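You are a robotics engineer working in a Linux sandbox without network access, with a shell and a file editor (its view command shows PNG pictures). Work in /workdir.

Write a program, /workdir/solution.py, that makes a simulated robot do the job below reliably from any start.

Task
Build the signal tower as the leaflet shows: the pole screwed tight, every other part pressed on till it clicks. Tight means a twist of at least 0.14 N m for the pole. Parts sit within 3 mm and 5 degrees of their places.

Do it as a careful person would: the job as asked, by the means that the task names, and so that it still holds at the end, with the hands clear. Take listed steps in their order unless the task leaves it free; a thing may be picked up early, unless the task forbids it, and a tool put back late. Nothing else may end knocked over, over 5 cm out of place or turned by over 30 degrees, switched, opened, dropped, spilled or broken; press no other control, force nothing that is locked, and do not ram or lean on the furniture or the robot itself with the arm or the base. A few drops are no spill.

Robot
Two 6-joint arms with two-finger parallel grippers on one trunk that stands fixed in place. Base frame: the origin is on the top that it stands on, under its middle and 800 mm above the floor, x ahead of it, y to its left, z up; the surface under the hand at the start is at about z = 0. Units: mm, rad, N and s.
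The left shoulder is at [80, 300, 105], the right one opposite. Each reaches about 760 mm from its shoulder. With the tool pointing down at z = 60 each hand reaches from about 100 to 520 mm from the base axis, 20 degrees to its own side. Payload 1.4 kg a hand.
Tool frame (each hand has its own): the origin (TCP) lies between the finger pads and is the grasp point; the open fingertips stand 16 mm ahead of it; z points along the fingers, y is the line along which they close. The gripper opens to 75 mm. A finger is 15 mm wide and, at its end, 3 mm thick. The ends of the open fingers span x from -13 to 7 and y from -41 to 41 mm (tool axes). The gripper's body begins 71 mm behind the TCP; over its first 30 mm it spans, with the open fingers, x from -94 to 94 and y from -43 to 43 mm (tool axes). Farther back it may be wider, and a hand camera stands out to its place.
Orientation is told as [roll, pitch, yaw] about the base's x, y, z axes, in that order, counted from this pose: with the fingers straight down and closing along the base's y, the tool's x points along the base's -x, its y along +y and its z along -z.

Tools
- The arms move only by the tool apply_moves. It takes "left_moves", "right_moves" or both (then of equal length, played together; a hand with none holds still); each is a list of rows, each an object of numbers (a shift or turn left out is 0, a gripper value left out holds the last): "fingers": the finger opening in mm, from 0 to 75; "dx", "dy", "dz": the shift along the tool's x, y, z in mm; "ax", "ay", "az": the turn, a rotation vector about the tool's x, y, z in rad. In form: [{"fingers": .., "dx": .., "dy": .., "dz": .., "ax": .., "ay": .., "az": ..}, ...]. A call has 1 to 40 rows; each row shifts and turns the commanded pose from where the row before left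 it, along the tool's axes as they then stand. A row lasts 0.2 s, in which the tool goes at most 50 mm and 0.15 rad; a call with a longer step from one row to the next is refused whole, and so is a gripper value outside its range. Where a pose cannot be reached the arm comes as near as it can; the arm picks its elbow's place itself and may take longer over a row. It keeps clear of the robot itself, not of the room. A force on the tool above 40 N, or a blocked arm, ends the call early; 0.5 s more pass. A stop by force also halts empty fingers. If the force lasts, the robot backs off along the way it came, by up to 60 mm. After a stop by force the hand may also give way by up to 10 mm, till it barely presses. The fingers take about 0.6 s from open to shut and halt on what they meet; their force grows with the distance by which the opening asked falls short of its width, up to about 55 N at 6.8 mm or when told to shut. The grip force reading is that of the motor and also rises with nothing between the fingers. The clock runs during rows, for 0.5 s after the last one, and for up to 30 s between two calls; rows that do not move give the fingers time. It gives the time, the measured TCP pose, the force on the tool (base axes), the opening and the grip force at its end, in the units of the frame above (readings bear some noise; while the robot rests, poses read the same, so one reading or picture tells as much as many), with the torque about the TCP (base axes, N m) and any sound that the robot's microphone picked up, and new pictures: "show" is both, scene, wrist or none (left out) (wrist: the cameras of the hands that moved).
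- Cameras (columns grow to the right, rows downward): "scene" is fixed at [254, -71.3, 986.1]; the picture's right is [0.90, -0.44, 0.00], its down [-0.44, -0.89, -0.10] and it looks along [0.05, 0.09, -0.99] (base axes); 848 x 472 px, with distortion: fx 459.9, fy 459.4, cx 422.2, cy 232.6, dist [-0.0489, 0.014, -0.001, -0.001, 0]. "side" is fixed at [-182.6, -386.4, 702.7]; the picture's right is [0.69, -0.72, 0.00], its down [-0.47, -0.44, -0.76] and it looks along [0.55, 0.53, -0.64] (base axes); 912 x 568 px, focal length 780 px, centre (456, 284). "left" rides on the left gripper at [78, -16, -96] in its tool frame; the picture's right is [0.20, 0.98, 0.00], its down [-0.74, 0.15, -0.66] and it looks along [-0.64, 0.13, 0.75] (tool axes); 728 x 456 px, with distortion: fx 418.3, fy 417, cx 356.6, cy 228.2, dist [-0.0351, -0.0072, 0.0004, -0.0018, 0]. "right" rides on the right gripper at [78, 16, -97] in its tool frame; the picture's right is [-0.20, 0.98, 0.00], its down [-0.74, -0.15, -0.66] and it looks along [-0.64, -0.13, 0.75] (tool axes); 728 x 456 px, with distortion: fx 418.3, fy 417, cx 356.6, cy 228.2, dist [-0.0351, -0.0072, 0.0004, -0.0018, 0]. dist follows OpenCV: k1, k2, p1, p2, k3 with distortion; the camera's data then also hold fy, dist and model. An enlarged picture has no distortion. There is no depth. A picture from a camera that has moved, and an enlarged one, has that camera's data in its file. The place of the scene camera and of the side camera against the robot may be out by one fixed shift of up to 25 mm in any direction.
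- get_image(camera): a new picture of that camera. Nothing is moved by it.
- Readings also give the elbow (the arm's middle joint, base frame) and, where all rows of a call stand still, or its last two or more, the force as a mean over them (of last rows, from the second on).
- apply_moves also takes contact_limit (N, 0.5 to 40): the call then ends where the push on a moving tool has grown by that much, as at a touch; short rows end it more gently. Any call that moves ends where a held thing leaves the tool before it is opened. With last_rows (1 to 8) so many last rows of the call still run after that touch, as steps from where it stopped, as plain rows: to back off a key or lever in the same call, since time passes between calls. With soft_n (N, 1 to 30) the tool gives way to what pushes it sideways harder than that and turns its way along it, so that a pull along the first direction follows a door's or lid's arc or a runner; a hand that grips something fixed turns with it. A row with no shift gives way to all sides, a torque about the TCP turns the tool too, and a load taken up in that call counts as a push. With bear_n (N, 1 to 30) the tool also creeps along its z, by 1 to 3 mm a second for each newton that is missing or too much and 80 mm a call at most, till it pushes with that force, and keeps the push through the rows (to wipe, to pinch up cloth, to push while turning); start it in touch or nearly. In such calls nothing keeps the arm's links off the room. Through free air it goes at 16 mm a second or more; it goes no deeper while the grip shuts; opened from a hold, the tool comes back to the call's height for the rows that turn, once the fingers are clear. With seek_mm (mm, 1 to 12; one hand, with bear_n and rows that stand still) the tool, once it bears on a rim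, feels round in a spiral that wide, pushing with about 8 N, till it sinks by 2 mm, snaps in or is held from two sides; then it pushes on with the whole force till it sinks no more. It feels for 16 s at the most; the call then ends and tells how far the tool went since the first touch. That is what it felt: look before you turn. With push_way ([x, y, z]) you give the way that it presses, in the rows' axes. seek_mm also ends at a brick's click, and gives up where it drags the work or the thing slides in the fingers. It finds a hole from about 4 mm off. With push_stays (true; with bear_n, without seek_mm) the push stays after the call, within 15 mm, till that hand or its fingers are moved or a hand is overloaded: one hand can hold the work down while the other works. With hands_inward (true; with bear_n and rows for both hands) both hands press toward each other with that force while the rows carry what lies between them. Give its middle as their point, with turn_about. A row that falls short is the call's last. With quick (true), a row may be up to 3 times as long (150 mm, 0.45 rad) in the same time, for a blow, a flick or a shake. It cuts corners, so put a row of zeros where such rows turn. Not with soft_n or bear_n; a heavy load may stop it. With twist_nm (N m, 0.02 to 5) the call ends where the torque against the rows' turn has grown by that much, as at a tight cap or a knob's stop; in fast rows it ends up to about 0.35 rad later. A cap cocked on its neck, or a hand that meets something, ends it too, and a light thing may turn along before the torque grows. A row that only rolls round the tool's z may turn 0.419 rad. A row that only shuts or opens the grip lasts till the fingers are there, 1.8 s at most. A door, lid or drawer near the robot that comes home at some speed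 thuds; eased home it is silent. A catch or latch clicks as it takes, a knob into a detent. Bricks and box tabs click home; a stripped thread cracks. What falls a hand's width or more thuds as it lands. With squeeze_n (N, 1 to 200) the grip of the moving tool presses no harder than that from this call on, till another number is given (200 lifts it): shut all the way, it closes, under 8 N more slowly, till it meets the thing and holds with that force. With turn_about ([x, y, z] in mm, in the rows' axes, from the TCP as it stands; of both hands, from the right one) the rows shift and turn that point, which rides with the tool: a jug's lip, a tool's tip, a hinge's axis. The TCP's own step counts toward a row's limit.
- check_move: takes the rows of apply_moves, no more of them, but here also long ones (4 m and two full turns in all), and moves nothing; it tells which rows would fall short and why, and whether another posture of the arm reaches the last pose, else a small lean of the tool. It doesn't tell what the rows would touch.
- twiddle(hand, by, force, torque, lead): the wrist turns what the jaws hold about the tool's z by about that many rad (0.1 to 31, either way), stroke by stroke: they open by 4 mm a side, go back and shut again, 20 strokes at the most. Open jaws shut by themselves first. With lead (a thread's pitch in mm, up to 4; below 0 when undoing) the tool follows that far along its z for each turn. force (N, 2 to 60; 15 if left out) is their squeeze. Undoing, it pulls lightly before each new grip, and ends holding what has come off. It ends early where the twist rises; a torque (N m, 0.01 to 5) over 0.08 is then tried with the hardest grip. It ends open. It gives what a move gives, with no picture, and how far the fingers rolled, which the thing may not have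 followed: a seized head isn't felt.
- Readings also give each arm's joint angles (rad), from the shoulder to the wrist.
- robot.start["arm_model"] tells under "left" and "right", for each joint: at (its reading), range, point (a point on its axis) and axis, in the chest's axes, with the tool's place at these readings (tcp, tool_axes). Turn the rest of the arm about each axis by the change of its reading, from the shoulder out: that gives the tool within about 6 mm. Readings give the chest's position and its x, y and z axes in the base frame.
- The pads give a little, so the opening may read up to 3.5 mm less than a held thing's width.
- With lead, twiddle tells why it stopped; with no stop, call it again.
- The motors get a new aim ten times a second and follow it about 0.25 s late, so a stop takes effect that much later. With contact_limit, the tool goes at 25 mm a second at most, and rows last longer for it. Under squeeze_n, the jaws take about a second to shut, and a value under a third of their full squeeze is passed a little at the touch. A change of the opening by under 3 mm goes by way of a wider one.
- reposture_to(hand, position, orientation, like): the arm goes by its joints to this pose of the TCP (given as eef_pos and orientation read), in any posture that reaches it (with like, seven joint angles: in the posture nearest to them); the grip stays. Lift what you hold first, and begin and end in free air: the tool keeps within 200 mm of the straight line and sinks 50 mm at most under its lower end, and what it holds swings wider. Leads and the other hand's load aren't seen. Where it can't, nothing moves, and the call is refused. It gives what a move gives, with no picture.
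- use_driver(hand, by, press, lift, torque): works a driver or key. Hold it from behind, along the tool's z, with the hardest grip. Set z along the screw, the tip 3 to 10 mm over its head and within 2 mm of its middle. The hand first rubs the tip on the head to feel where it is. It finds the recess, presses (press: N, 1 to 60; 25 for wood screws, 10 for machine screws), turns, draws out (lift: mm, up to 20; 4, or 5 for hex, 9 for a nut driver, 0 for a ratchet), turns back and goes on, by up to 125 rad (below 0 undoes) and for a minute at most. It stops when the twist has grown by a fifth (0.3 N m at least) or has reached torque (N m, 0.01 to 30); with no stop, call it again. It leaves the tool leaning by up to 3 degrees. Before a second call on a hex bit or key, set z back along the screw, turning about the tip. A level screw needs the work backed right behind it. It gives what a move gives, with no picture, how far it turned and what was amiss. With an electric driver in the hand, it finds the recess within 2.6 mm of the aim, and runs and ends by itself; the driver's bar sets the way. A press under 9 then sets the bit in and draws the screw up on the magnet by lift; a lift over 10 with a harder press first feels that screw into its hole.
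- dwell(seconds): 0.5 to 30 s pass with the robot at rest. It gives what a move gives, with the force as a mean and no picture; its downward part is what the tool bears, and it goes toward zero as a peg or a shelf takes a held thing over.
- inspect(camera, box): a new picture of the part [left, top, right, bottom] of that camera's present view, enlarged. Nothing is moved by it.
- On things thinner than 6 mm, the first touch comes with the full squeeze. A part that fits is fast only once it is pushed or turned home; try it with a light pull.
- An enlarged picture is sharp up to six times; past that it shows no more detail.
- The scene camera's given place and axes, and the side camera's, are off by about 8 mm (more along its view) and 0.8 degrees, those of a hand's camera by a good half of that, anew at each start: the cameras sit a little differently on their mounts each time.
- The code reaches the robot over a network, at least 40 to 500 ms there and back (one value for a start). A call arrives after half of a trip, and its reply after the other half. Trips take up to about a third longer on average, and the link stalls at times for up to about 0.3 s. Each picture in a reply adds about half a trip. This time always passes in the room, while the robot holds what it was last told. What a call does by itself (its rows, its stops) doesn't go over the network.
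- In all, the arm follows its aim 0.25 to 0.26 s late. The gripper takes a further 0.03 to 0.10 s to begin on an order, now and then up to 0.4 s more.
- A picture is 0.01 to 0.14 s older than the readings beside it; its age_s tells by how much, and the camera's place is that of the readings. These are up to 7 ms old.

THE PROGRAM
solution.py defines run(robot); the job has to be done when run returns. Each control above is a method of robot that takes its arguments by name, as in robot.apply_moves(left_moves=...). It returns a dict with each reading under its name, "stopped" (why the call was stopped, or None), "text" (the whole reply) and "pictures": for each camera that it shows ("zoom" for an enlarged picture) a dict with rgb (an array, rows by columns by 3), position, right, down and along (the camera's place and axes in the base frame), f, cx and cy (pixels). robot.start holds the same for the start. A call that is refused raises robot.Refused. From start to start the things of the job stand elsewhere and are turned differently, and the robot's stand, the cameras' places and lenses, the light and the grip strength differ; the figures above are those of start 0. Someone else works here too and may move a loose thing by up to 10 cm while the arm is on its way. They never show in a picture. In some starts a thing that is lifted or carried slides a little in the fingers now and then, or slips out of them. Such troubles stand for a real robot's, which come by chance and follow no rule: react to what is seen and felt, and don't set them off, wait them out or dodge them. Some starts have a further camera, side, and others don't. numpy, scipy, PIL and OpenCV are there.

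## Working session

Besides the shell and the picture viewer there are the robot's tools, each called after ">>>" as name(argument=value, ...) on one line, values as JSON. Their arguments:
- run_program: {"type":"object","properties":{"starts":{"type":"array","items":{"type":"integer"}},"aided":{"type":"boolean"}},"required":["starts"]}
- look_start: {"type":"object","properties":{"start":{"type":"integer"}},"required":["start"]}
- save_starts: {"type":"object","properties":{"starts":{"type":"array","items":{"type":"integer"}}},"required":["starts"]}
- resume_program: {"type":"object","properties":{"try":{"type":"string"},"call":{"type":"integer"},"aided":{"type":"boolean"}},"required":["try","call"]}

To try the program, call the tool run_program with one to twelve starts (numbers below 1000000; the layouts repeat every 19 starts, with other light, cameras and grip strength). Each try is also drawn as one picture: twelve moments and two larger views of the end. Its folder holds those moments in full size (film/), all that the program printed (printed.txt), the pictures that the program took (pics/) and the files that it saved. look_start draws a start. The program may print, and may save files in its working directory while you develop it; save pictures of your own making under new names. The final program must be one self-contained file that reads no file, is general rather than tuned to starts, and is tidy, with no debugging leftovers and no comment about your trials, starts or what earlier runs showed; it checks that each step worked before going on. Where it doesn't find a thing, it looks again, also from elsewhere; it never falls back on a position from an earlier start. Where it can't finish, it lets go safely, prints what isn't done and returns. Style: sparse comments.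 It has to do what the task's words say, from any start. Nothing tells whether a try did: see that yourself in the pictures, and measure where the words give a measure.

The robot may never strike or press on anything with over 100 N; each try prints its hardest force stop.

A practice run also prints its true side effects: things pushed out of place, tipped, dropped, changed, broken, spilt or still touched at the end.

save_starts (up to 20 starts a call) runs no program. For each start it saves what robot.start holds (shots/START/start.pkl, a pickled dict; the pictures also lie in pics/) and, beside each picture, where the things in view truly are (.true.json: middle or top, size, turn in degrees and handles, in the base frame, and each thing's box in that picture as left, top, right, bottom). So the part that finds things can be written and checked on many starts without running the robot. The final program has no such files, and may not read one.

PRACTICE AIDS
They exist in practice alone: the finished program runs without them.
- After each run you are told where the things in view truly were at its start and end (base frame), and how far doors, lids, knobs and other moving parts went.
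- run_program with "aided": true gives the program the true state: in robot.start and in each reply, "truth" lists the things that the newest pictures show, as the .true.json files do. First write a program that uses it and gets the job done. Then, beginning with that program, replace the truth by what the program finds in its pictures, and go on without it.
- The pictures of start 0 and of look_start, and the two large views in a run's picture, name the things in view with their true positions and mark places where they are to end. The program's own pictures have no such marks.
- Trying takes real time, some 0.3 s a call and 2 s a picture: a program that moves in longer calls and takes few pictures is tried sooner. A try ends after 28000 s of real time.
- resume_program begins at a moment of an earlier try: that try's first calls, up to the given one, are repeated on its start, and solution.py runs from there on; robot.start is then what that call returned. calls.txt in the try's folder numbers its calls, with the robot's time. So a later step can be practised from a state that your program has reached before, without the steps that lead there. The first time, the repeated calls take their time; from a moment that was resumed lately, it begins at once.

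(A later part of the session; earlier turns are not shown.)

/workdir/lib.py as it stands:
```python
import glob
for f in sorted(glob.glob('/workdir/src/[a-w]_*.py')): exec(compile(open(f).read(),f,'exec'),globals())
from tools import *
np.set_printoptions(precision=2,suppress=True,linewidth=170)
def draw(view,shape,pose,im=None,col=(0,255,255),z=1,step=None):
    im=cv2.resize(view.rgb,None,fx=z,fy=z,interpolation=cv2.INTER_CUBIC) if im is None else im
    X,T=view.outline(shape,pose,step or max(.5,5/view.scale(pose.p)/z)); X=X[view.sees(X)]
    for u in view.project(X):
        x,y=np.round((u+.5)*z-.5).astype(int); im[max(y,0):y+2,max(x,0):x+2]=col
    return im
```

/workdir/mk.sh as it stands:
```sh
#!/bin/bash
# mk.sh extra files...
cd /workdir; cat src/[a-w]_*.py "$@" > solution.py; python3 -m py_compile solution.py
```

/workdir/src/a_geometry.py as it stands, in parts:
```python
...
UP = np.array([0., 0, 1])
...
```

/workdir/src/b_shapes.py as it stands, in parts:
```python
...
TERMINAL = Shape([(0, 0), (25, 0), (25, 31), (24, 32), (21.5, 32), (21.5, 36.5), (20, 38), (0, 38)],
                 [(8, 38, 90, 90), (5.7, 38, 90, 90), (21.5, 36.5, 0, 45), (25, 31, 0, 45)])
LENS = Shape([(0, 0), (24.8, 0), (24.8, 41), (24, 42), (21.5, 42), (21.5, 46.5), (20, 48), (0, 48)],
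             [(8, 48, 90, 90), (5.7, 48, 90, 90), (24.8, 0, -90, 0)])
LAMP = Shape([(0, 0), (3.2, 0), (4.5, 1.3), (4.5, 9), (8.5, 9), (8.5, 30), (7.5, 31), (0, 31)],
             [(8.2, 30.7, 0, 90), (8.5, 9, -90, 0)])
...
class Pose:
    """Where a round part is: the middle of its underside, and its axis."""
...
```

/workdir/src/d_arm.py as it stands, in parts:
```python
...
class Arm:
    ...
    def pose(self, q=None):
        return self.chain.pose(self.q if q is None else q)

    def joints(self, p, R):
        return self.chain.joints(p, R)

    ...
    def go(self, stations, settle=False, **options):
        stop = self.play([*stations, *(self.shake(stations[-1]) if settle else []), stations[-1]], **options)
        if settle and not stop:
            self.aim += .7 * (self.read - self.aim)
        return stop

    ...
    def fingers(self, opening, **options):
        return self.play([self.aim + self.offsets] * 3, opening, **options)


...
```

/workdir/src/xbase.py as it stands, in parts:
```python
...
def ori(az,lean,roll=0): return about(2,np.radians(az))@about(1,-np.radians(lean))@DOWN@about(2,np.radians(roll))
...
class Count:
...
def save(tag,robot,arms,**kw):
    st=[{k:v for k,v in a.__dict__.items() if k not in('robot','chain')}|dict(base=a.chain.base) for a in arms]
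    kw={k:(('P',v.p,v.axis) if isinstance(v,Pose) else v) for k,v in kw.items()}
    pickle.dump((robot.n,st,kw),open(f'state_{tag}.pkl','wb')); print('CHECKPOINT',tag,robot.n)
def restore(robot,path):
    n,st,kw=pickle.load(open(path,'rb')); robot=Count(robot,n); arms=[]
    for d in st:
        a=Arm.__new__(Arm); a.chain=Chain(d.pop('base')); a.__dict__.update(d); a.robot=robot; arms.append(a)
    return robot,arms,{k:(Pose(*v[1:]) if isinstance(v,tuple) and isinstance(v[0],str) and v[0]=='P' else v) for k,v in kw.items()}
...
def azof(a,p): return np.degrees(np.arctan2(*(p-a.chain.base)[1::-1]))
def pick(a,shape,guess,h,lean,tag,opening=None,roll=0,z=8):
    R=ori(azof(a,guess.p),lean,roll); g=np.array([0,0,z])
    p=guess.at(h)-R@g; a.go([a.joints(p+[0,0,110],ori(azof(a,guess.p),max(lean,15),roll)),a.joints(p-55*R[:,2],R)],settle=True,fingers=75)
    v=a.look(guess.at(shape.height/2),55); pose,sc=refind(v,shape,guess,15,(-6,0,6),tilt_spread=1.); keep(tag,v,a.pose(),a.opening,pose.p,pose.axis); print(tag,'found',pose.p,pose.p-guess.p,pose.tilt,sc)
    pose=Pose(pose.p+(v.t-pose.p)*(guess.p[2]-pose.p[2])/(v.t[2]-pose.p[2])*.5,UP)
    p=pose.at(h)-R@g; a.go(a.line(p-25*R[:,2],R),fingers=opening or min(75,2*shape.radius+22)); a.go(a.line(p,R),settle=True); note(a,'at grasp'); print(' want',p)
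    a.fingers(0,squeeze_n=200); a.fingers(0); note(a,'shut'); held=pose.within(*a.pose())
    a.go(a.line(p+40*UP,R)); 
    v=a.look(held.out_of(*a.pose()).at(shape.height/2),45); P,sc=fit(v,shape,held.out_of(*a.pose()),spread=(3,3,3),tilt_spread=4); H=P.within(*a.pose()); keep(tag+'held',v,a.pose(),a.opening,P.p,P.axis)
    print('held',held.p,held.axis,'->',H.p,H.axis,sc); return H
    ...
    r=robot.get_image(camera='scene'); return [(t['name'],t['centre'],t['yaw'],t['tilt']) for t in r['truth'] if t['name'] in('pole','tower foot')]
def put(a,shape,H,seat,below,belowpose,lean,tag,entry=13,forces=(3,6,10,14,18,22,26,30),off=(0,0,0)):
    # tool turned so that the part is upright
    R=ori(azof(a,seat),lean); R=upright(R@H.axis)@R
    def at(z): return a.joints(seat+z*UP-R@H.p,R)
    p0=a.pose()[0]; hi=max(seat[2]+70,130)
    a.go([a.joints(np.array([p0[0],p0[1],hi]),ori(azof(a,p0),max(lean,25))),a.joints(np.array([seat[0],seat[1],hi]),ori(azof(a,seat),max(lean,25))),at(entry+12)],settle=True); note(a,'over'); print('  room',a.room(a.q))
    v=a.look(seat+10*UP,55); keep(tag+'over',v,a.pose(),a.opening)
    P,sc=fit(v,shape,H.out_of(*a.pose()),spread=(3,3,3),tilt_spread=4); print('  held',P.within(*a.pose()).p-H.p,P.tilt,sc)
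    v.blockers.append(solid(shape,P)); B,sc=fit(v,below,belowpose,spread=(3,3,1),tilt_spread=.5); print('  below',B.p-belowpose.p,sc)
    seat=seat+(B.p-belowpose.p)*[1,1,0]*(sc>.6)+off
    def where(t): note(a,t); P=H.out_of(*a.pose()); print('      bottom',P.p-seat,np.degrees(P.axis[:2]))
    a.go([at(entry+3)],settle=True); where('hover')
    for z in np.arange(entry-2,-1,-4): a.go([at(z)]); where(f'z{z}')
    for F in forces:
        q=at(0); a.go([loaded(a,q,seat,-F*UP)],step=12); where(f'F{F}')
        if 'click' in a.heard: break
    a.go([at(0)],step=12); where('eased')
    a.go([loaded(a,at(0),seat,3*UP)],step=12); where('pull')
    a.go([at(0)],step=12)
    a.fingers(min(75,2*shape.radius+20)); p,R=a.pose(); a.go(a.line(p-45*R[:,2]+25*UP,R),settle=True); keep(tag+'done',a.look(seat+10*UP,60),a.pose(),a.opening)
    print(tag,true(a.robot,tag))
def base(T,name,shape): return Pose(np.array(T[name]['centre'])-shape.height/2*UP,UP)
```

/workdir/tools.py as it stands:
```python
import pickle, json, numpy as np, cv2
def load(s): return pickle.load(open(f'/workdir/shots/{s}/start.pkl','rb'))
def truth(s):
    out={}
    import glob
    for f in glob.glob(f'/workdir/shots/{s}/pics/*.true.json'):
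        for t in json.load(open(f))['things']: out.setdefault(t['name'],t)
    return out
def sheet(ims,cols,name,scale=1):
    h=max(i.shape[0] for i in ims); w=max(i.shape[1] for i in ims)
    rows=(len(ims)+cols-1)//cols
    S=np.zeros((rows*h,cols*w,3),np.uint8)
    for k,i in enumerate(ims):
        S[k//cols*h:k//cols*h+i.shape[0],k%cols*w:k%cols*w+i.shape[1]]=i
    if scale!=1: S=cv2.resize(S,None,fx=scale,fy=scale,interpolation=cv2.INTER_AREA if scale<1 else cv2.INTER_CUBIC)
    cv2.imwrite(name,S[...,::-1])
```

```bash
cd /workdir; cat $(ls -d runs/* | tail -1)/printed.txt; cat > show.py <<'E'
import sys,glob
from lib import *
d=sorted(glob.glob('runs/*'))[-1] if len(sys.argv)<2 else glob.glob(f'runs/{sys.argv[1]}*')[0]
L=[e for e in pickle.load(open(d+'/log.pkl','rb')) if e[0]!='cal']; print([e[0] for e in L])
sheet([np.clip(255*(e[1]['rgb']/255)**.7,0,255).astype(np.uint8) for e in L],2 if len(L)<5 else 3 if len(L)<10 else 4,'v/a.png',1 if len(L)<5 else .75 if len(L)<10 else .6)
E
python3 show.py
```

```text
terminal found [383.98 259.34   8.35] [-0.02 -1.66 -3.65] 0.35891707139820034 0.7305122494432071
at grasp 205.4 p [379.16 259.07  32.67] z [19.5 -2.4] dq [ 0  1 -2  1  0 -1] F [-0.5, 0.3, 0.6] [0.0, 0.0, 0.03] open 71.9 0.0  
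 want [380.27 259.61  32.81]
shut 208.2 p [379.27 259.37  32.67] z [19.5 -2.4] dq [ 0  1 -2  1  0 -2] F [-0.6, 0.3, -0.5] [0.0, -0.04, -0.02] open 48.9 55.1  
held [ 4.89  0.39 22.16] [-0.34 -0.   -0.94] -> [ 4.88  0.8  23.12] [-0.37  0.01 -0.93] 0.6765375854214123
CHECKPOINT term_held 108
over 214.8 p [416.28  93.37 119.8 ] z [ 18.1 -10. ] dq [ 0 -2  1 -2  0  0] F [-0.2, 0.0, -0.8] [-0.04, 0.03, -0.01] open 48.9 55.2  
  room 0.5338312333033346
  held [ 0.77 -0.01  0.09] 0.39721380170084963 0.6518518518518519
  below [ 0.57  0.71 -0.06] 0.9505494505494505
hover 218.0 p [417.07  93.13 110.77] z [ 18.5 -10.1] dq [ 0 -1 -1  1 -1  0] F [-0.1, 0.3, -1.6] [0.01, 0.01, -0.01] open 48.9 55.1  
      bottom [ 0.22 -0.27 14.49] [-0.03 -0.12]
z11 219.0 p [417.16  93.54 109.57] z [ 18.5 -10.1] dq [  0  -1  11 -10  -3  -2] F [1.2, -0.9, -0.3] [-0.02, 0.02, 0.01] open 48.9 55.0  
      bottom [ 0.31  0.14 13.29] [-0.03 -0.12]
z7 220.0 p [417.53  93.66 106.07] z [ 18.5 -10.1] dq [  0  -2  14 -12  -3  -1] F [1.7, -0.3, 0.1] [0.02, 0.02, 0.02] open 48.9 55.1  
      bottom [0.68 0.26 9.79] [-0.03 -0.12]
z3 221.0 p [417.28  93.09 102.08] z [ 18.5 -10.1] dq [  1  -2  14 -12  -3  -1] F [0.5, -0.9, 0.4] [0.0, 0.05, 0.0] open 48.9 55.2  
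      bottom [ 0.43 -0.32  5.79] [-0.03 -0.12]
F3 222.2 p [416.92  93.62  96.28] z [ 18.5 -10.1] dq [ 1 14 12 15 -4 -2] F [1.7, -0.6, 1.9] [0.02, 0.04, 0.0] open 48.9 55.1  
      bottom [ 0.07  0.22 -0.01] [-0.03 -0.12]
F6 223.2 p [416.51  93.82  95.49] z [ 18.4 -10.1] dq [ 0 29 21 31 -3 -2] F [1.2, -0.2, 3.8] [-0.03, -0.02, 0.0] open 48.9 54.5  
      bottom [-0.39  0.43 -0.81] [ 0.09 -0.13]
F10 224.4 p [416.6   93.43  94.39] z [ 18.3 -10. ] dq [ 1 46 37 52 -4 -2] F [2.0, -0.7, 8.1] [-0.03, 0.36, 0.04] open 48.9 55.0  ['heard: snap']
      bottom [-0.34  0.06 -1.91] [ 0.19 -0.19]
F14 225.6 p [415.99  93.23  93.61] z [ 18.1 -10. ] dq [ 1 64 51 72 -3 -2] F [1.2, -1.0, 13.1] [-0.08, 0.25, 0.01] open 48.9 55.2  
      bottom [-1.03 -0.14 -2.71] [ 0.39 -0.19]
F18 226.9 p [414.68  93.24  92.81] z [17.8 -9.9] dq [ 3 83 66 88 -4 -1] F [1.1, 0.0, 15.9] [-0.19, 0.3, -0.03] open 48.9 55.4  
      bottom [-2.46 -0.07 -3.53] [ 0.69 -0.37]
F22 228.1 p [414.48  93.63  92.13] z [17.6 -9.9] dq [  2 101  81 107  -3  -2] F [1.4, 0.4, 19.0] [-0.26, 0.23, 0.04] open 49.0 55.2  
      bottom [-2.75  0.33 -4.23] [ 0.89 -0.36]
F26 229.3 p [412.75  94.43  89.88] z [16.9 -9.9] dq [ -1 117  94 122   3  -1] F [0.1, 0.1, 22.2] [-0.24, 0.14, 0.07] open 49.0 54.9  
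      bottom [-4.77  1.12 -6.52] [ 1.63 -0.36]
F30 230.5 p [412.43  94.74  86.21] z [16.4 -9.7] dq [ -2 128 109 142   4  -2] F [2.2, -0.1, 27.0] [-0.18, 0.25, 0.07] open 48.6 54.9  
      bottom [ -5.32   1.52 -10.22] [ 2.17 -0.56]
eased 233.3 p [417.12  92.62  95.84] z [ 18.2 -10.5] dq [-2 -3  3  0  7 -6] F [1.4, 0.5, -0.7] [-0.33, 0.37, 0.05] open 49.1 55.2  
      bottom [ 0.14 -0.99 -0.46] [0.3  0.43]
pull 234.5 p [417.52  92.52  96.23] z [ 18.3 -10.5] dq [ -2 -19  -6 -16   6  -7] F [1.9, -0.2, -5.6] [-0.1, 0.15, 0.06] open 49.1 54.4  
      bottom [ 0.58 -1.06 -0.06] [0.2  0.36]
terminal unit [([422.0, 96.0, 92.0], 0, 128.0)]
CHECKPOINT term 129
['terminal', 'terminalheld', 'terminal unitover', 'terminal unitdone']
```

View /workdir/v/a.png

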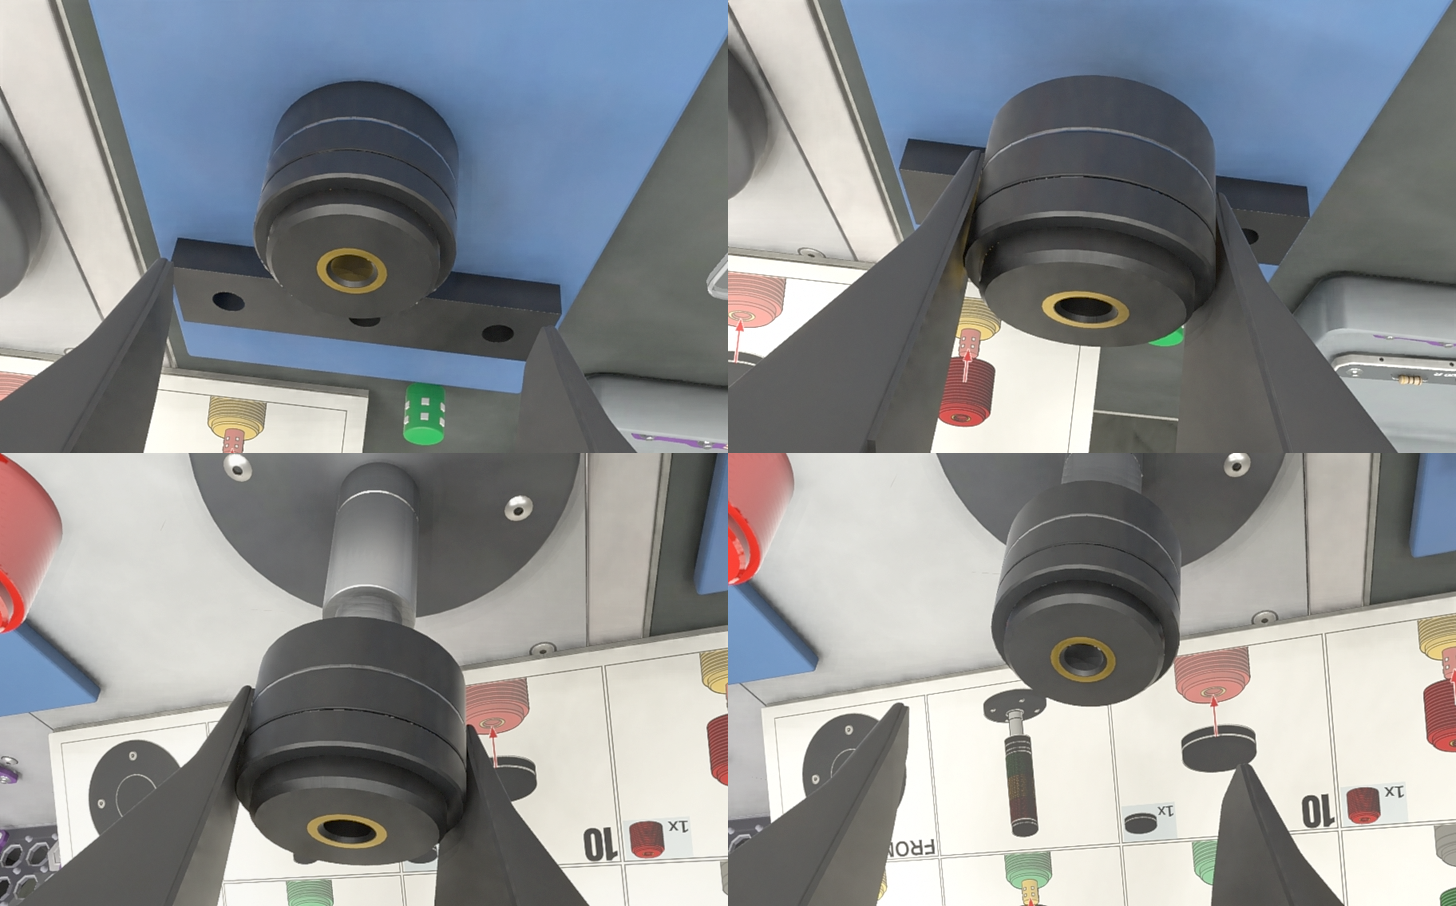

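```bash
cd /workdir && sed -i "s/if 'click' in a.heard: break/if 'snap' in a.heard or 'click' in a.heard: break/; s/forces=(3,6,10,14,18,22,26,30)/forces=(2,4,6,8,10,12,15,18,22)/" src/xbase.py && python3 - <<'E'
s=open('/workdir/src/xbase.py').read()
s=s.replace("p=guess.at(h)-R@g; a.go([a.joints(p+[0,0,110],ori(azof(a,guess.p),max(lean,15),roll)),","p=guess.at(h)-R@g; p0=a.pose()[0]; a.go([a.joints(np.array([p0[0],p0[1],max(p0[2],150)]),ori(azof(a,p0),40)),a.joints(np.array([p[0],p[1],max(p0[2],150)]),ori(azof(a,guess.p),40,roll)),")
s=s.replace("max(lean,25)","max(lean,40)")
open('/workdir/src/xbase.py','w').write(s)
E
cat > src/x8.py <<'E'
def run(robot):
    robot,(a,),kw=restore(robot,'/workdir/runs/011_start0/state_term.pkl'); foot,T=kw['foot'],kw['T']; arms=[a]
    below,bp=TERMINAL,Pose(foot+73*UP,UP); top=111
    for c in ('green','yellow','red'):
        n=c+' plug-in lamp'
        H=pick(a,LAMP,base(T,n,LAMP),22,33,n,z=9); save(c+'lampheld',robot,arms,foot=foot,T=T,H=H)
        put(a,LAMP,H,foot+(top-9)*UP,below,bp,33,n,entry=9); save(c+'lamp',robot,arms,foot=foot,T=T)
        n=c+' lens'
        H=pick(a,LENS,base(T,n,LENS),26,38,n,z=6); save(c+'lensheld',robot,arms,foot=foot,T=T,H=H)
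        put(a,LENS,H,foot+(top-6)*UP,below,bp,38,n,entry=29); save(c+'lens',robot,arms,foot=foot,T=T)
        below,bp=LENS,Pose(foot+(top-6)*UP,UP); top+=42
        break
E
./mk.sh src/xbase.py src/x8.py
```

```text
(no output)
```

>>> resume_program(try="011_start0", call=129, aided=true)

```text
start 0: the program ran to its end; ended at 322 s after 50 calls; force stops 0; side effects: none; picture: runs/012_start0/film.png
truly, at the start (base frame, mm): tower foot middle [422.0, 96.0, 17.0], turned 156.0 degrees; pole middle [354.0, 350.0, 31.0], turned 30.0 degrees; terminal unit middle [384.0, 261.0, 31.0], turned 152.0 degrees; green plug-in lamp middle [511.0, 297.0, 16.0], turned -23.0 degrees; green lens middle [264.0, -108.0, 36.0], turned -26.0 degrees; yellow plug-in lamp middle [208.0, 257.0, 16.0], turned 136.0 degrees; yellow lens middle [288.0, -199.0, 36.0], turned 37.0 degrees; red plug-in lamp middle [300.0, 199.0, 28.0], turned -123.0 degrees; red lens middle [400.0, -50.0, 24.0], turned 45.0 degrees; top cover middle [252.0, 327.0, 21.0], turned -19.0 degrees; clear spacer middle [390.0, -295.0, 16.0], turned -90.0 degrees; clear spacer middle [390.0, -295.0, 9.0], turned -90.0 degrees; white diode module middle [390.0, -351.0, 25.0], turned -90.0 degrees; resistor module middle [363.0, -323.0, 10.0], turned 0.0 degrees; lamp board middle [360.0, 266.0, 12.0], turned -90.0 degrees; power lead middle [355.0, -250.0, 10.0]
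truly, at the end (base frame, mm): tower foot middle [422.0, 96.0, 17.0], turned 156.0 degrees; pole middle [422.0, 96.0, 54.0], turned -10.0 degrees; terminal unit middle [422.0, 96.0, 92.0], turned 128.0 degrees; green lens middle [422.0, 96.0, 130.0], turned 7.0 degrees; yellow plug-in lamp middle [208.0, 257.0, 16.0], turned 136.0 degrees; yellow lens middle [288.0, -199.0, 36.0], turned 37.0 degrees; red plug-in lamp middle [300.0, 199.0, 28.0], turned -123.0 degrees; red lens middle [400.0, -50.0, 24.0], turned 45.0 degrees; top cover middle [252.0, 327.0, 21.0], turned -19.0 degrees; clear spacer middle [390.0, -295.0, 16.0], turned -90.0 degrees; white diode module middle [390.0, -351.0, 25.0], turned -90.0 degrees; clear spacer middle [390.0, -295.0, 9.0], turned -90.0 degrees; resistor module middle [363.0, -323.0, 10.0], turned 0.0 degrees; power lead middle [355.0, -250.0, 10.0]; two-stud link middle [465.0, -290.0, 8.0], turned -34.0 degrees; two-stud link middle [320.0, -323.0, 16.0], turned 0.0 degrees
-0.9, -0.7] [0.01, 0.05, -0.02] open 49.3 55.5  
      bottom [ 0.21  0.53 32.15] [-0.  -0.1]
z27 302.6 p [418.39  92.63 163.02] z [ 30.8 -16.7] dq [  1  -4   9 -10  -2   0] F [0.4, -0.7, 1.5] [0.01, -0.02, 0.04] open 49.3 54.9  
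      bottom [-0.34  0.02 27.65] [ 0.19 -0.22]
z23 303.6 p [418.45  92.95 159.02] z [ 30.9 -16.6] dq [  1  -3   8 -10  -3  -1] F [1.0, -0.5, -0.4] [0.0, 0.03, 0.0] open 49.3 55.2  
      bottom [-0.28  0.35 23.64] [ 0.19 -0.22]
z19 304.6 p [418.3   92.88 154.82] z [ 30.8 -16.6] dq [  1  -4  10 -12  -3  -1] F [1.4, -0.8, -0.1] [0.03, 0.01, 0.04] open 49.3 54.6  
      bottom [-0.48  0.31 19.44] [ 0.29 -0.29]
z15 305.6 p [418.45  92.71 150.32] z [ 30.8 -16.7] dq [ 1 -3  6 -7 -2  0] F [0.3, 0.0, 0.2] [0.0, 0.03, -0.02] open 49.3 55.2  
      bottom [-0.28  0.1  14.94] [ 0.19 -0.22]
z11 306.6 p [418.51  92.53 146.52] z [ 30.8 -16.7] dq [ 1 -4  7 -8 -2  0] F [0.8, -1.1, 0.4] [0.03, 0.0, -0.01] open 49.3 55.1  
      bottom [-0.22 -0.07 11.14] [ 0.19 -0.22]
z7 307.6 p [418.17  92.46 142.82] z [ 30.8 -16.7] dq [ 2 -3  7 -9 -2  0] F [1.1, -0.9, -0.1] [0.04, 0.04, -0.03] open 49.3 54.3  
      bottom [-0.56 -0.15  7.44] [ 0.19 -0.22]
z3 308.6 p [418.33  92.68 139.02] z [ 30.9 -16.7] dq [ 1 -1  5 -7 -2  0] F [1.2, 0.4, 0.3] [-0.02, 0.01, 0.02] open 49.2 55.2  
      bottom [-0.35  0.04  3.64] [ 0.09 -0.16]
F2 309.8 p [419.58  92.31 134.52] z [ 31.1 -16.8] dq [ 1  7  8 29 -3 -1] F [0.7, -1.1, -0.3] [0.01, -0.02, -0.01] open 49.2 54.6  
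      bottom [ 1.03 -0.4  -0.85] [-0.15 -0.01]
F4 310.8 p [418.87  92.02 133.42] z [ 30.9 -16.7] dq [ 2 16 16 51 -4  0] F [0.5, -1.4, 2.9] [-0.02, 0.02, -0.02] open 49.2 55.1  
      bottom [ 0.21 -0.63 -1.95] [ 0.05 -0.13]
F6 311.8 p [418.67  92.22 132.92] z [ 30.9 -16.7] dq [ 2 25 25 73 -5  1] F [2.0, -0.7, 4.4] [-0.05, 0.0, 0.02] open 49.2 54.3  
      bottom [-0.01 -0.36 -2.46] [ 0.09 -0.27]
F8 312.8 p [419.25  91.83 131.64] z [ 30.8 -16.8] dq [ 1 31 34 99 -2  1] F [2.6, -1.8, 6.1] [-0.03, 0.36, -0.03] open 49.2 54.6  ['heard: snap']
      bottom [ 0.49 -0.82 -3.74] [ 0.24 -0.15]
eased 314.4 p [420.27  91.82 133.44] z [ 31. -17.] dq [-1 -6 -2 10  2  0] F [2.2, -0.1, -0.1] [-0.08, 0.34, -0.09] open 49.3 54.6  
      bottom [ 1.66 -0.98 -1.92] [-0.05  0.14]
pull 315.6 p [420.28  91.23 134.03] z [ 31.1 -16.9] dq [  1 -20 -15 -24   0  -2] F [1.9, -0.2, -3.4] [-0.17, 0.36, -0.08] open 49.2 54.9  
      bottom [ 1.75 -1.56 -1.33] [-0.2   0.12]
green lens [([422.0, 96.0, 130.0], 0, 7.0)]
CHECKPOINT greenlens 179
```

```bash
cd /workdir; cat $(ls -d runs/* | tail -1)/printed.txt; python3 show.py
```

```text
green plug-in lamp found [508.81 293.76  -1.21] [-2.19 -3.24 -1.71] 0.5379444976905424 0.7803030303030303
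at grasp 252.3 p [501.61 295.16  28.74] z [31.1 -0.4] dq [-2  1 -2  0  2  0] F [-0.6, 0.0, 0.0] [-0.01, 0.0, -0.02] open 39.1 0.1  
 want [502.8  293.73  29.19]
shut 254.9 p [501.51 294.67  28.84] z [31.1 -0.4] dq [ 0  0  1 -3  1 -1] F [-0.3, 1.0, 0.1] [0.03, 0.0, -0.02] open 15.6 55.0  
held [10.62 -0.82 27.89] [-0.54 -0.   -0.84] -> [ 9.7   0.17 29.48] [-0.55  0.01 -0.84] 0.8674698795180723
CHECKPOINT greenlampheld 137
over 261.8 p [413.93  95.22 152.37] z [ 27.4 -15.1] dq [ 0 -1  1  0  0  1] F [0.6, -0.2, 0.4] [-0.02, 0.03, 0.02] open 15.6 55.1  
  room 0.7276996037267263
  held [ 0.26 -0.23  0.46] 0.5306983983693503 0.8767123287671232
  below [ 1.21  0.2  -0.5 ] 0.7027027027027027
hover 265.1 p [415.05  95.37 144.26] z [ 27.6 -15.1] dq [ 0 -1  1  0 -1  0] F [-0.2, -0.5, -0.3] [0.0, -0.05, 0.05] open 15.6 55.2  
      bottom [ 0.9  0.1 12.3] [-0.07 -0.06]
z7 266.1 p [413.8   95.   140.37] z [ 27.4 -15. ] dq [  2  -2  10 -11  -3  -1] F [1.2, -1.1, 0.6] [-0.01, -0.01, -0.01] open 15.6 55.0  
      bottom [-0.45 -0.23  8.37] [ 0.13 -0.18]
z3 267.1 p [413.86  94.93 136.57] z [ 27.4 -15. ] dq [  2  -3  11 -12  -3  -1] F [0.6, 0.5, 1.1] [0.02, 0.04, 0.0] open 15.6 54.9  
      bottom [-0.39 -0.3   4.57] [ 0.13 -0.18]
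F2 268.3 p [413.31  95.45 131.45] z [ 27.4 -14.8] dq [ 3  7 12 13 -7 -1] F [2.3, -0.3, -0.3] [-0.11, 0.0, 0.04] open 15.6 55.0  ['heard: snap']
      bottom [-0.96  0.37 -0.57] [ 0.18 -0.44]
eased 269.3 p [413.52  95.45 131.75] z [ 27.4 -14.8] dq [ 3 -2  4 -7 -6 -2] F [0.6, 1.0, 2.3] [-0.1, 0.08, 0.0] open 15.6 55.0  
      bottom [-0.75  0.33 -0.26] [ 0.15 -0.36]
pull 270.5 p [414.02  95.25 132.55] z [ 27.6 -14.9] dq [  2 -16  -9 -36  -5  -3] F [0.1, 0.8, -2.5] [-0.08, 0.07, 0.0] open 15.6 55.7  
      bottom [-0.15  0.06  0.57] [-0.01 -0.21]
green plug-in lamp [([422.0, 96.0, 118.0], 0, -53.0)]
CHECKPOINT greenlamp 150
green lens found [ 260.64 -113.43   16.31] [-3.36 -5.43  4.31] 0.4911687522585367 0.743202416918429
at grasp 288.4 p [ 261.67 -113.09   45.19] z [ 15.9 -31.6] dq [-1  0  0  1  0  0] F [1.0, -0.7, 0.2] [-0.01, 0.01, -0.02] open 71.6 0.0  
 want [ 260.78 -113.27   44.88]
shut 291.1 p [ 261.98 -113.1    45.28] z [ 16.  -31.6] dq [ 0  0  0  0 -2  0] F [-1.1, 0.6, 0.2] [-0.03, 0.02, 0.0] open 49.3 54.7  
held [16.62 -1.22 26.52] [-0.62  0.   -0.79] -> [17.15 -0.82 25.13] [-0.62  0.02 -0.79] 0.6636363636363637
CHECKPOINT greenlensheld 158
over 298.2 p [417.51  92.85 175.25] z [ 30.8 -16.8] dq [ 0  0 -1 -1  0  0] F [0.1, 0.3, -0.9] [0.02, -0.05, 0.06] open 49.3 54.4  
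  room 0.7552623609336511
  held [-0.72  1.24  0.74] 0.5163980152663893 0.7201365187713311
  below [ 1.03  1.42 -0.63] 0.5936254980079682
hover 301.6 p [418.84  93.19 167.52] z [ 31.  -16.7] dq [ 0  0  0 -1 -1  0] F [0.5, -0.9, -0.7] [0.01, 0.05, -0.02] open 49.3 55.5  
      bottom [ 0.21  0.53 32.15] [-0.  -0.1]
z27 302.6 p [418.39  92.63 163.02] z [ 30.8 -16.7] dq [  1  -4   9 -10  -2   0] F [0.4, -0.7, 1.5] [0.01, -0.02, 0.04] open 49.3 54.9  
      bottom [-0.34  0.02 27.65] [ 0.19 -0.22]
z23 303.6 p [418.45  92.95 159.02] z [ 30.9 -16.6] dq [  1  -3   8 -10  -3  -1] F [1.0, -0.5, -0.4] [0.0, 0.03, 0.0] open 49.3 55.2  
      bottom [-0.28  0.35 23.64] [ 0.19 -0.22]
z19 304.6 p [418.3   92.88 154.82] z [ 30.8 -16.6] dq [  1  -4  10 -12  -3  -1] F [1.4, -0.8, -0.1] [0.03, 0.01, 0.04] open 49.3 54.6  
      bottom [-0.48  0.31 19.44] [ 0.29 -0.29]
z15 305.6 p [418.45  92.71 150.32] z [ 30.8 -16.7] dq [ 1 -3  6 -7 -2  0] F [0.3, 0.0, 0.2] [0.0, 0.03, -0.02] open 49.3 55.2  
      bottom [-0.28  0.1  14.94] [ 0.19 -0.22]
z11 306.6 p [418.51  92.53 146.52] z [ 30.8 -16.7] dq [ 1 -4  7 -8 -2  0] F [0.8, -1.1, 0.4] [0.03, 0.0, -0.01] open 49.3 55.1  
      bottom [-0.22 -0.07 11.14] [ 0.19 -0.22]
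z7 307.6 p [418.17  92.46 142.82] z [ 30.8 -16.7] dq [ 2 -3  7 -9 -2  0] F [1.1, -0.9, -0.1] [0.04, 0.04, -0.03] open 49.3 54.3  
      bottom [-0.56 -0.15  7.44] [ 0.19 -0.22]
z3 308.6 p [418.33  92.68 139.02] z [ 30.9 -16.7] dq [ 1 -1  5 -7 -2  0] F [1.2, 0.4, 0.3] [-0.02, 0.01, 0.02] open 49.2 55.2  
      bottom [-0.35  0.04  3.64] [ 0.09 -0.16]
F2 309.8 p [419.58  92.31 134.52] z [ 31.1 -16.8] dq [ 1  7  8 29 -3 -1] F [0.7, -1.1, -0.3] [0.01, -0.02, -0.01] open 49.2 54.6  
      bottom [ 1.03 -0.4  -0.85] [-0.15 -0.01]
F4 310.8 p [418.87  92.02 133.42] z [ 30.9 -16.7] dq [ 2 16 16 51 -4  0] F [0.5, -1.4, 2.9] [-0.02, 0.02, -0.02] open 49.2 55.1  
      bottom [ 0.21 -0.63 -1.95] [ 0.05 -0.13]
F6 311.8 p [418.67  92.22 132.92] z [ 30.9 -16.7] dq [ 2 25 25 73 -5  1] F [2.0, -0.7, 4.4] [-0.05, 0.0, 0.02] open 49.2 54.3  
      bottom [-0.01 -0.36 -2.46] [ 0.09 -0.27]
F8 312.8 p [419.25  91.83 131.64] z [ 30.8 -16.8] dq [ 1 31 34 99 -2  1] F [2.6, -1.8, 6.1] [-0.03, 0.36, -0.03] open 49.2 54.6  ['heard: snap']
      bottom [ 0.49 -0.82 -3.74] [ 0.24 -0.15]
eased 314.4 p [420.27  91.82 133.44] z [ 31. -17.] dq [-1 -6 -2 10  2  0] F [2.2, -0.1, -0.1] [-0.08, 0.34, -0.09] open 49.3 54.6  
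      bottom [ 1.66 -0.98 -1.92] [-0.05  0.14]
pull 315.6 p [420.28  91.23 134.03] z [ 31.1 -16.9] dq [  1 -20 -15 -24   0  -2] F [1.9, -0.2, -3.4] [-0.17, 0.36, -0.08] open 49.2 54.9  
      bottom [ 1.75 -1.56 -1.33] [-0.2   0.12]
green lens [([422.0, 96.0, 130.0], 0, 7.0)]
CHECKPOINT greenlens 179
['green plug-in lamp', 'green plug-in lampheld', 'green plug-in lampover', 'green plug-in lampdone', 'green lens', 'green lensheld', 'green lensover', 'green lensdone']
```

View /workdir/v/a.png

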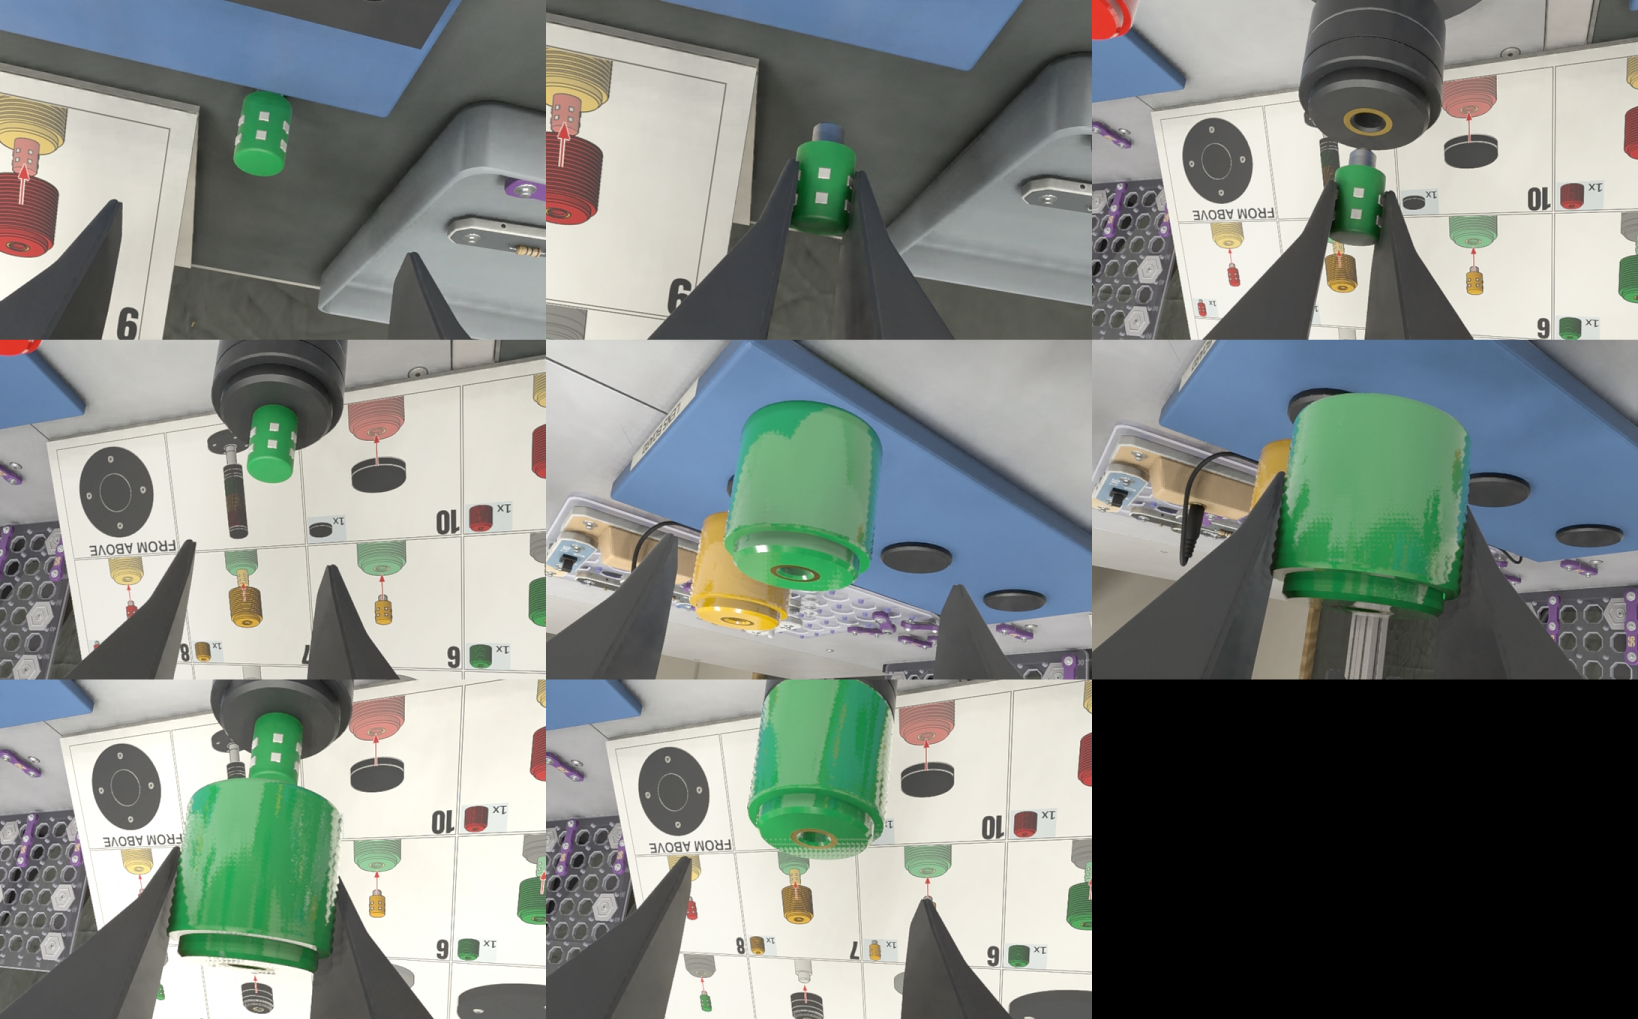

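>>> save_starts(starts=[19,20,21,22,23,24,25,26,27,28,29,30,31,32,33,34,35,36,37,38])

```text
shots/19: start.pkl, pics/000_scene.true.json, pics/000_right.true.json, pics/000_left.true.json, pics/000_side.true.json
shots/20: start.pkl, pics/000_scene.true.json, pics/000_right.true.json, pics/000_left.true.json, pics/000_side.true.json
shots/21: start.pkl, pics/000_scene.true.json, pics/000_right.true.json, pics/000_left.true.json, pics/000_side.true.json
shots/22: start.pkl, pics/000_scene.true.json, pics/000_right.true.json, pics/000_left.true.json, pics/000_side.true.json
shots/23: start.pkl, pics/000_scene.true.json, pics/000_right.true.json, pics/000_left.true.json, pics/000_side.true.json
shots/24: start.pkl, pics/000_scene.true.json, pics/000_right.true.json, pics/000_left.true.json, pics/000_side.true.json
shots/25: start.pkl, pics/000_scene.true.json, pics/000_right.true.json, pics/000_left.true.json, pics/000_side.true.json
shots/26: start.pkl, pics/000_scene.true.json, pics/000_right.true.json, pics/000_left.true.json, pics/000_side.true.json
shots/27: start.pkl, pics/000_scene.true.json, pics/000_right.true.json, pics/000_left.true.json, pics/000_side.true.json
shots/28: start.pkl, pics/000_scene.true.json, pics/000_right.true.json, pics/000_left.true.json, pics/000_side.true.json
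shots/29: start.pkl, pics/000_scene.true.json, pics/000_right.true.json, pics/000_left.true.json, pics/000_side.true.json
shots/30: start.pkl, pics/000_scene.true.json, pics/000_right.true.json, pics/000_left.true.json, pics/000_side.true.json
shots/31: start.pkl, pics/000_scene.true.json, pics/000_right.true.json, pics/000_left.true.json, pics/000_side.true.json
shots/32: start.pkl, pics/000_scene.true.json, pics/000_right.true.json, pics/000_left.true.json, pics/000_side.true.json
shots/33: start.pkl, pics/000_scene.true.json, pics/000_right.true.json, pics/000_left.true.json, pics/000_side.true.json
shots/34: start.pkl, pics/000_scene.true.json, pics/000_right.true.json, pics/000_left.true.json, pics/000_side.true.json
shots/35: start.pkl, pics/000_scene.true.json, pics/000_right.true.json, pics/000_left.true.json, pics/000_side.true.json
shots/36: start.pkl, pics/000_scene.true.json, pics/000_right.true.json, pics/000_left.true.json, pics/000_side.true.json
shots/37: start.pkl, pics/000_scene.true.json, pics/000_right.true.json, pics/000_left.true.json, pics/000_side.true.json
shots/38: start.pkl, pics/000_scene.true.json, pics/000_right.true.json, pics/000_left.true.json, pics/000_side.true.json
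```

```bash
cd /workdir && python3 - <<'E'
from lib import *
ims=[]
for s in range(19,39):
    S=load(s); p=S['pictures']; T=truth(s); T0=truth(s%19)
    d=max(np.abs(np.array(T[k]['centre'])-T0[k]['centre']).max() for k in T if k in T0 and ('lens' in k or 'lamp' in k or k in('pole','tower foot')))
    print(s,list(p),p['scene']['position'],p['scene']['f'],p['scene']['rgb'].shape,p['left']['rgb'].shape,p['left']['f'],S['chest position'],np.array(S['arm_model']['left']['point'][0]),d)
    ims.append(p['scene']['rgb'])
sheet(ims[:12],3,'v/a.png',.75); sheet(ims[12:],3,'v/b.png',.75)
E
```

```text
19 ['scene', 'right', 'left', 'side'] [  89.6 -185.6  941.1] 469.6 (472, 848, 3) (456, 728, 3) 418.3 [-0.2, -0.0, 105.0] [ 60.  300.  -40.9] 0.0
20 ['scene', 'right', 'left', 'side'] [ -41.8 -195.7  921.4] 540.6 (472, 848, 3) (456, 728, 3) 418.3 [-0.2, 0.0, 105.0] [ 60.  300.  -40.9] 0.0
21 ['scene', 'right', 'left', 'side'] [ 97.5 -17.  955.4] 516.7 (472, 848, 3) (456, 728, 3) 418.3 [0.2, -0.1, 105.0] [ 60.  300.  -40.9] 0.0
22 ['scene', 'right', 'left', 'side'] [  59.8 -125.6  919.7] 613.8 (472, 848, 3) (456, 728, 3) 418.3 [-0.1, -0.0, 105.0] [ 60.  300.  -40.9] 0.0
23 ['scene', 'right', 'left', 'side'] [ 52.4 -82.1 989.6] 613.8 (472, 848, 3) (456, 728, 3) 418.3 [0.0, 0.0, 105.1] [ 60.  300.  -40.9] 0.0
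24 ['scene', 'right', 'left', 'side'] [132.9 -70.2 978.7] 422.3 (472, 848, 3) (456, 728, 3) 418.3 [-0.1, 0.0, 104.9] [ 60.  300.  -40.9] 0.0
25 ['scene', 'right', 'left', 'side'] [-185.     1.4 1227.8] 613.8 (472, 848, 3) (456, 728, 3) 418.3 [0.2, -0.1, 105.0] [ 60.  300.  -40.9] 0.0
26 ['scene', 'right', 'left', 'side'] [-17.   -0.7 949. ] 520.7 (472, 848, 3) (456, 728, 3) 418.3 [0.0, -0.1, 104.9] [ 60.  300.  -40.9] 0.0
27 ['scene', 'right', 'left', 'side'] [ 66.3 -50.5 979. ] 594.3 (472, 848, 3) (456, 728, 3) 418.3 [-0.0, -0.0, 105.0] [ 60.  300.  -40.9] 0.0
28 ['scene', 'right', 'left', 'side'] [ 237.7  -36.4 1000.4] 509.9 (472, 848, 3) (456, 728, 3) 418.3 [0.0, 0.1, 104.9] [ 60.  300.  -40.9] 0.0
29 ['scene', 'right', 'left', 'side'] [ 102.6  -10.  1010.6] 513.1 (472, 848, 3) (456, 728, 3) 418.3 [0.1, -0.1, 105.1] [ 60.  300.  -40.9] 0.0
30 ['scene', 'right', 'left', 'side'] [105.8  -0.8 954.9] 589.8 (472, 848, 3) (456, 728, 3) 418.3 [0.2, 0.0, 105.0] [ 60.  300.  -40.9] 0.0
31 ['scene', 'right', 'left', 'side'] [282.7 -33.9 998.6] 503.2 (472, 848, 3) (456, 728, 3) 418.3 [-0.1, 0.0, 104.9] [ 60.  300.  -40.9] 0.0
32 ['scene', 'right', 'left', 'side'] [133.3   9.  969.8] 497.0 (472, 848, 3) (456, 728, 3) 418.3 [0.2, 0.1, 105.1] [ 60.  300.  -40.9] 0.0
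33 ['scene', 'right', 'left', 'side'] [102.2  -1.4 960.8] 466.4 (472, 848, 3) (456, 728, 3) 418.3 [-0.0, -0.1, 104.9] [ 60.  300.  -40.9] 0.0
34 ['scene', 'right', 'left', 'side'] [ 82.7 -12.3 919.3] 613.8 (472, 848, 3) (456, 728, 3) 418.3 [0.1, 0.1, 104.9] [ 60.  300.  -40.9] 0.0
35 ['scene', 'right', 'left', 'side'] [ -20.4 -119.6  956. ] 436.7 (472, 848, 3) (456, 728, 3) 418.3 [0.1, 0.0, 104.9] [ 60.  300.  -40.9] 0.0
36 ['scene', 'right', 'left', 'side'] [  45.  -121.3  944.6] 543.8 (472, 848, 3) (456, 728, 3) 418.3 [-0.0, -0.0, 105.1] [ 60.  300.  -40.9] 0.0
37 ['scene', 'right', 'left', 'side'] [  37.3 -104.9  957.6] 498.2 (472, 848, 3) (456, 728, 3) 418.3 [0.1, 0.0, 105.1] [ 60.  300.  -40.9] 0.0
38 ['scene', 'right', 'left', 'side'] [118.1 -75.  971.2] 464.9 (472, 848, 3) (456, 728, 3) 418.3 [-0.2, -0.0, 105.0] [ 60.  300.  -40.9] 0.0
```

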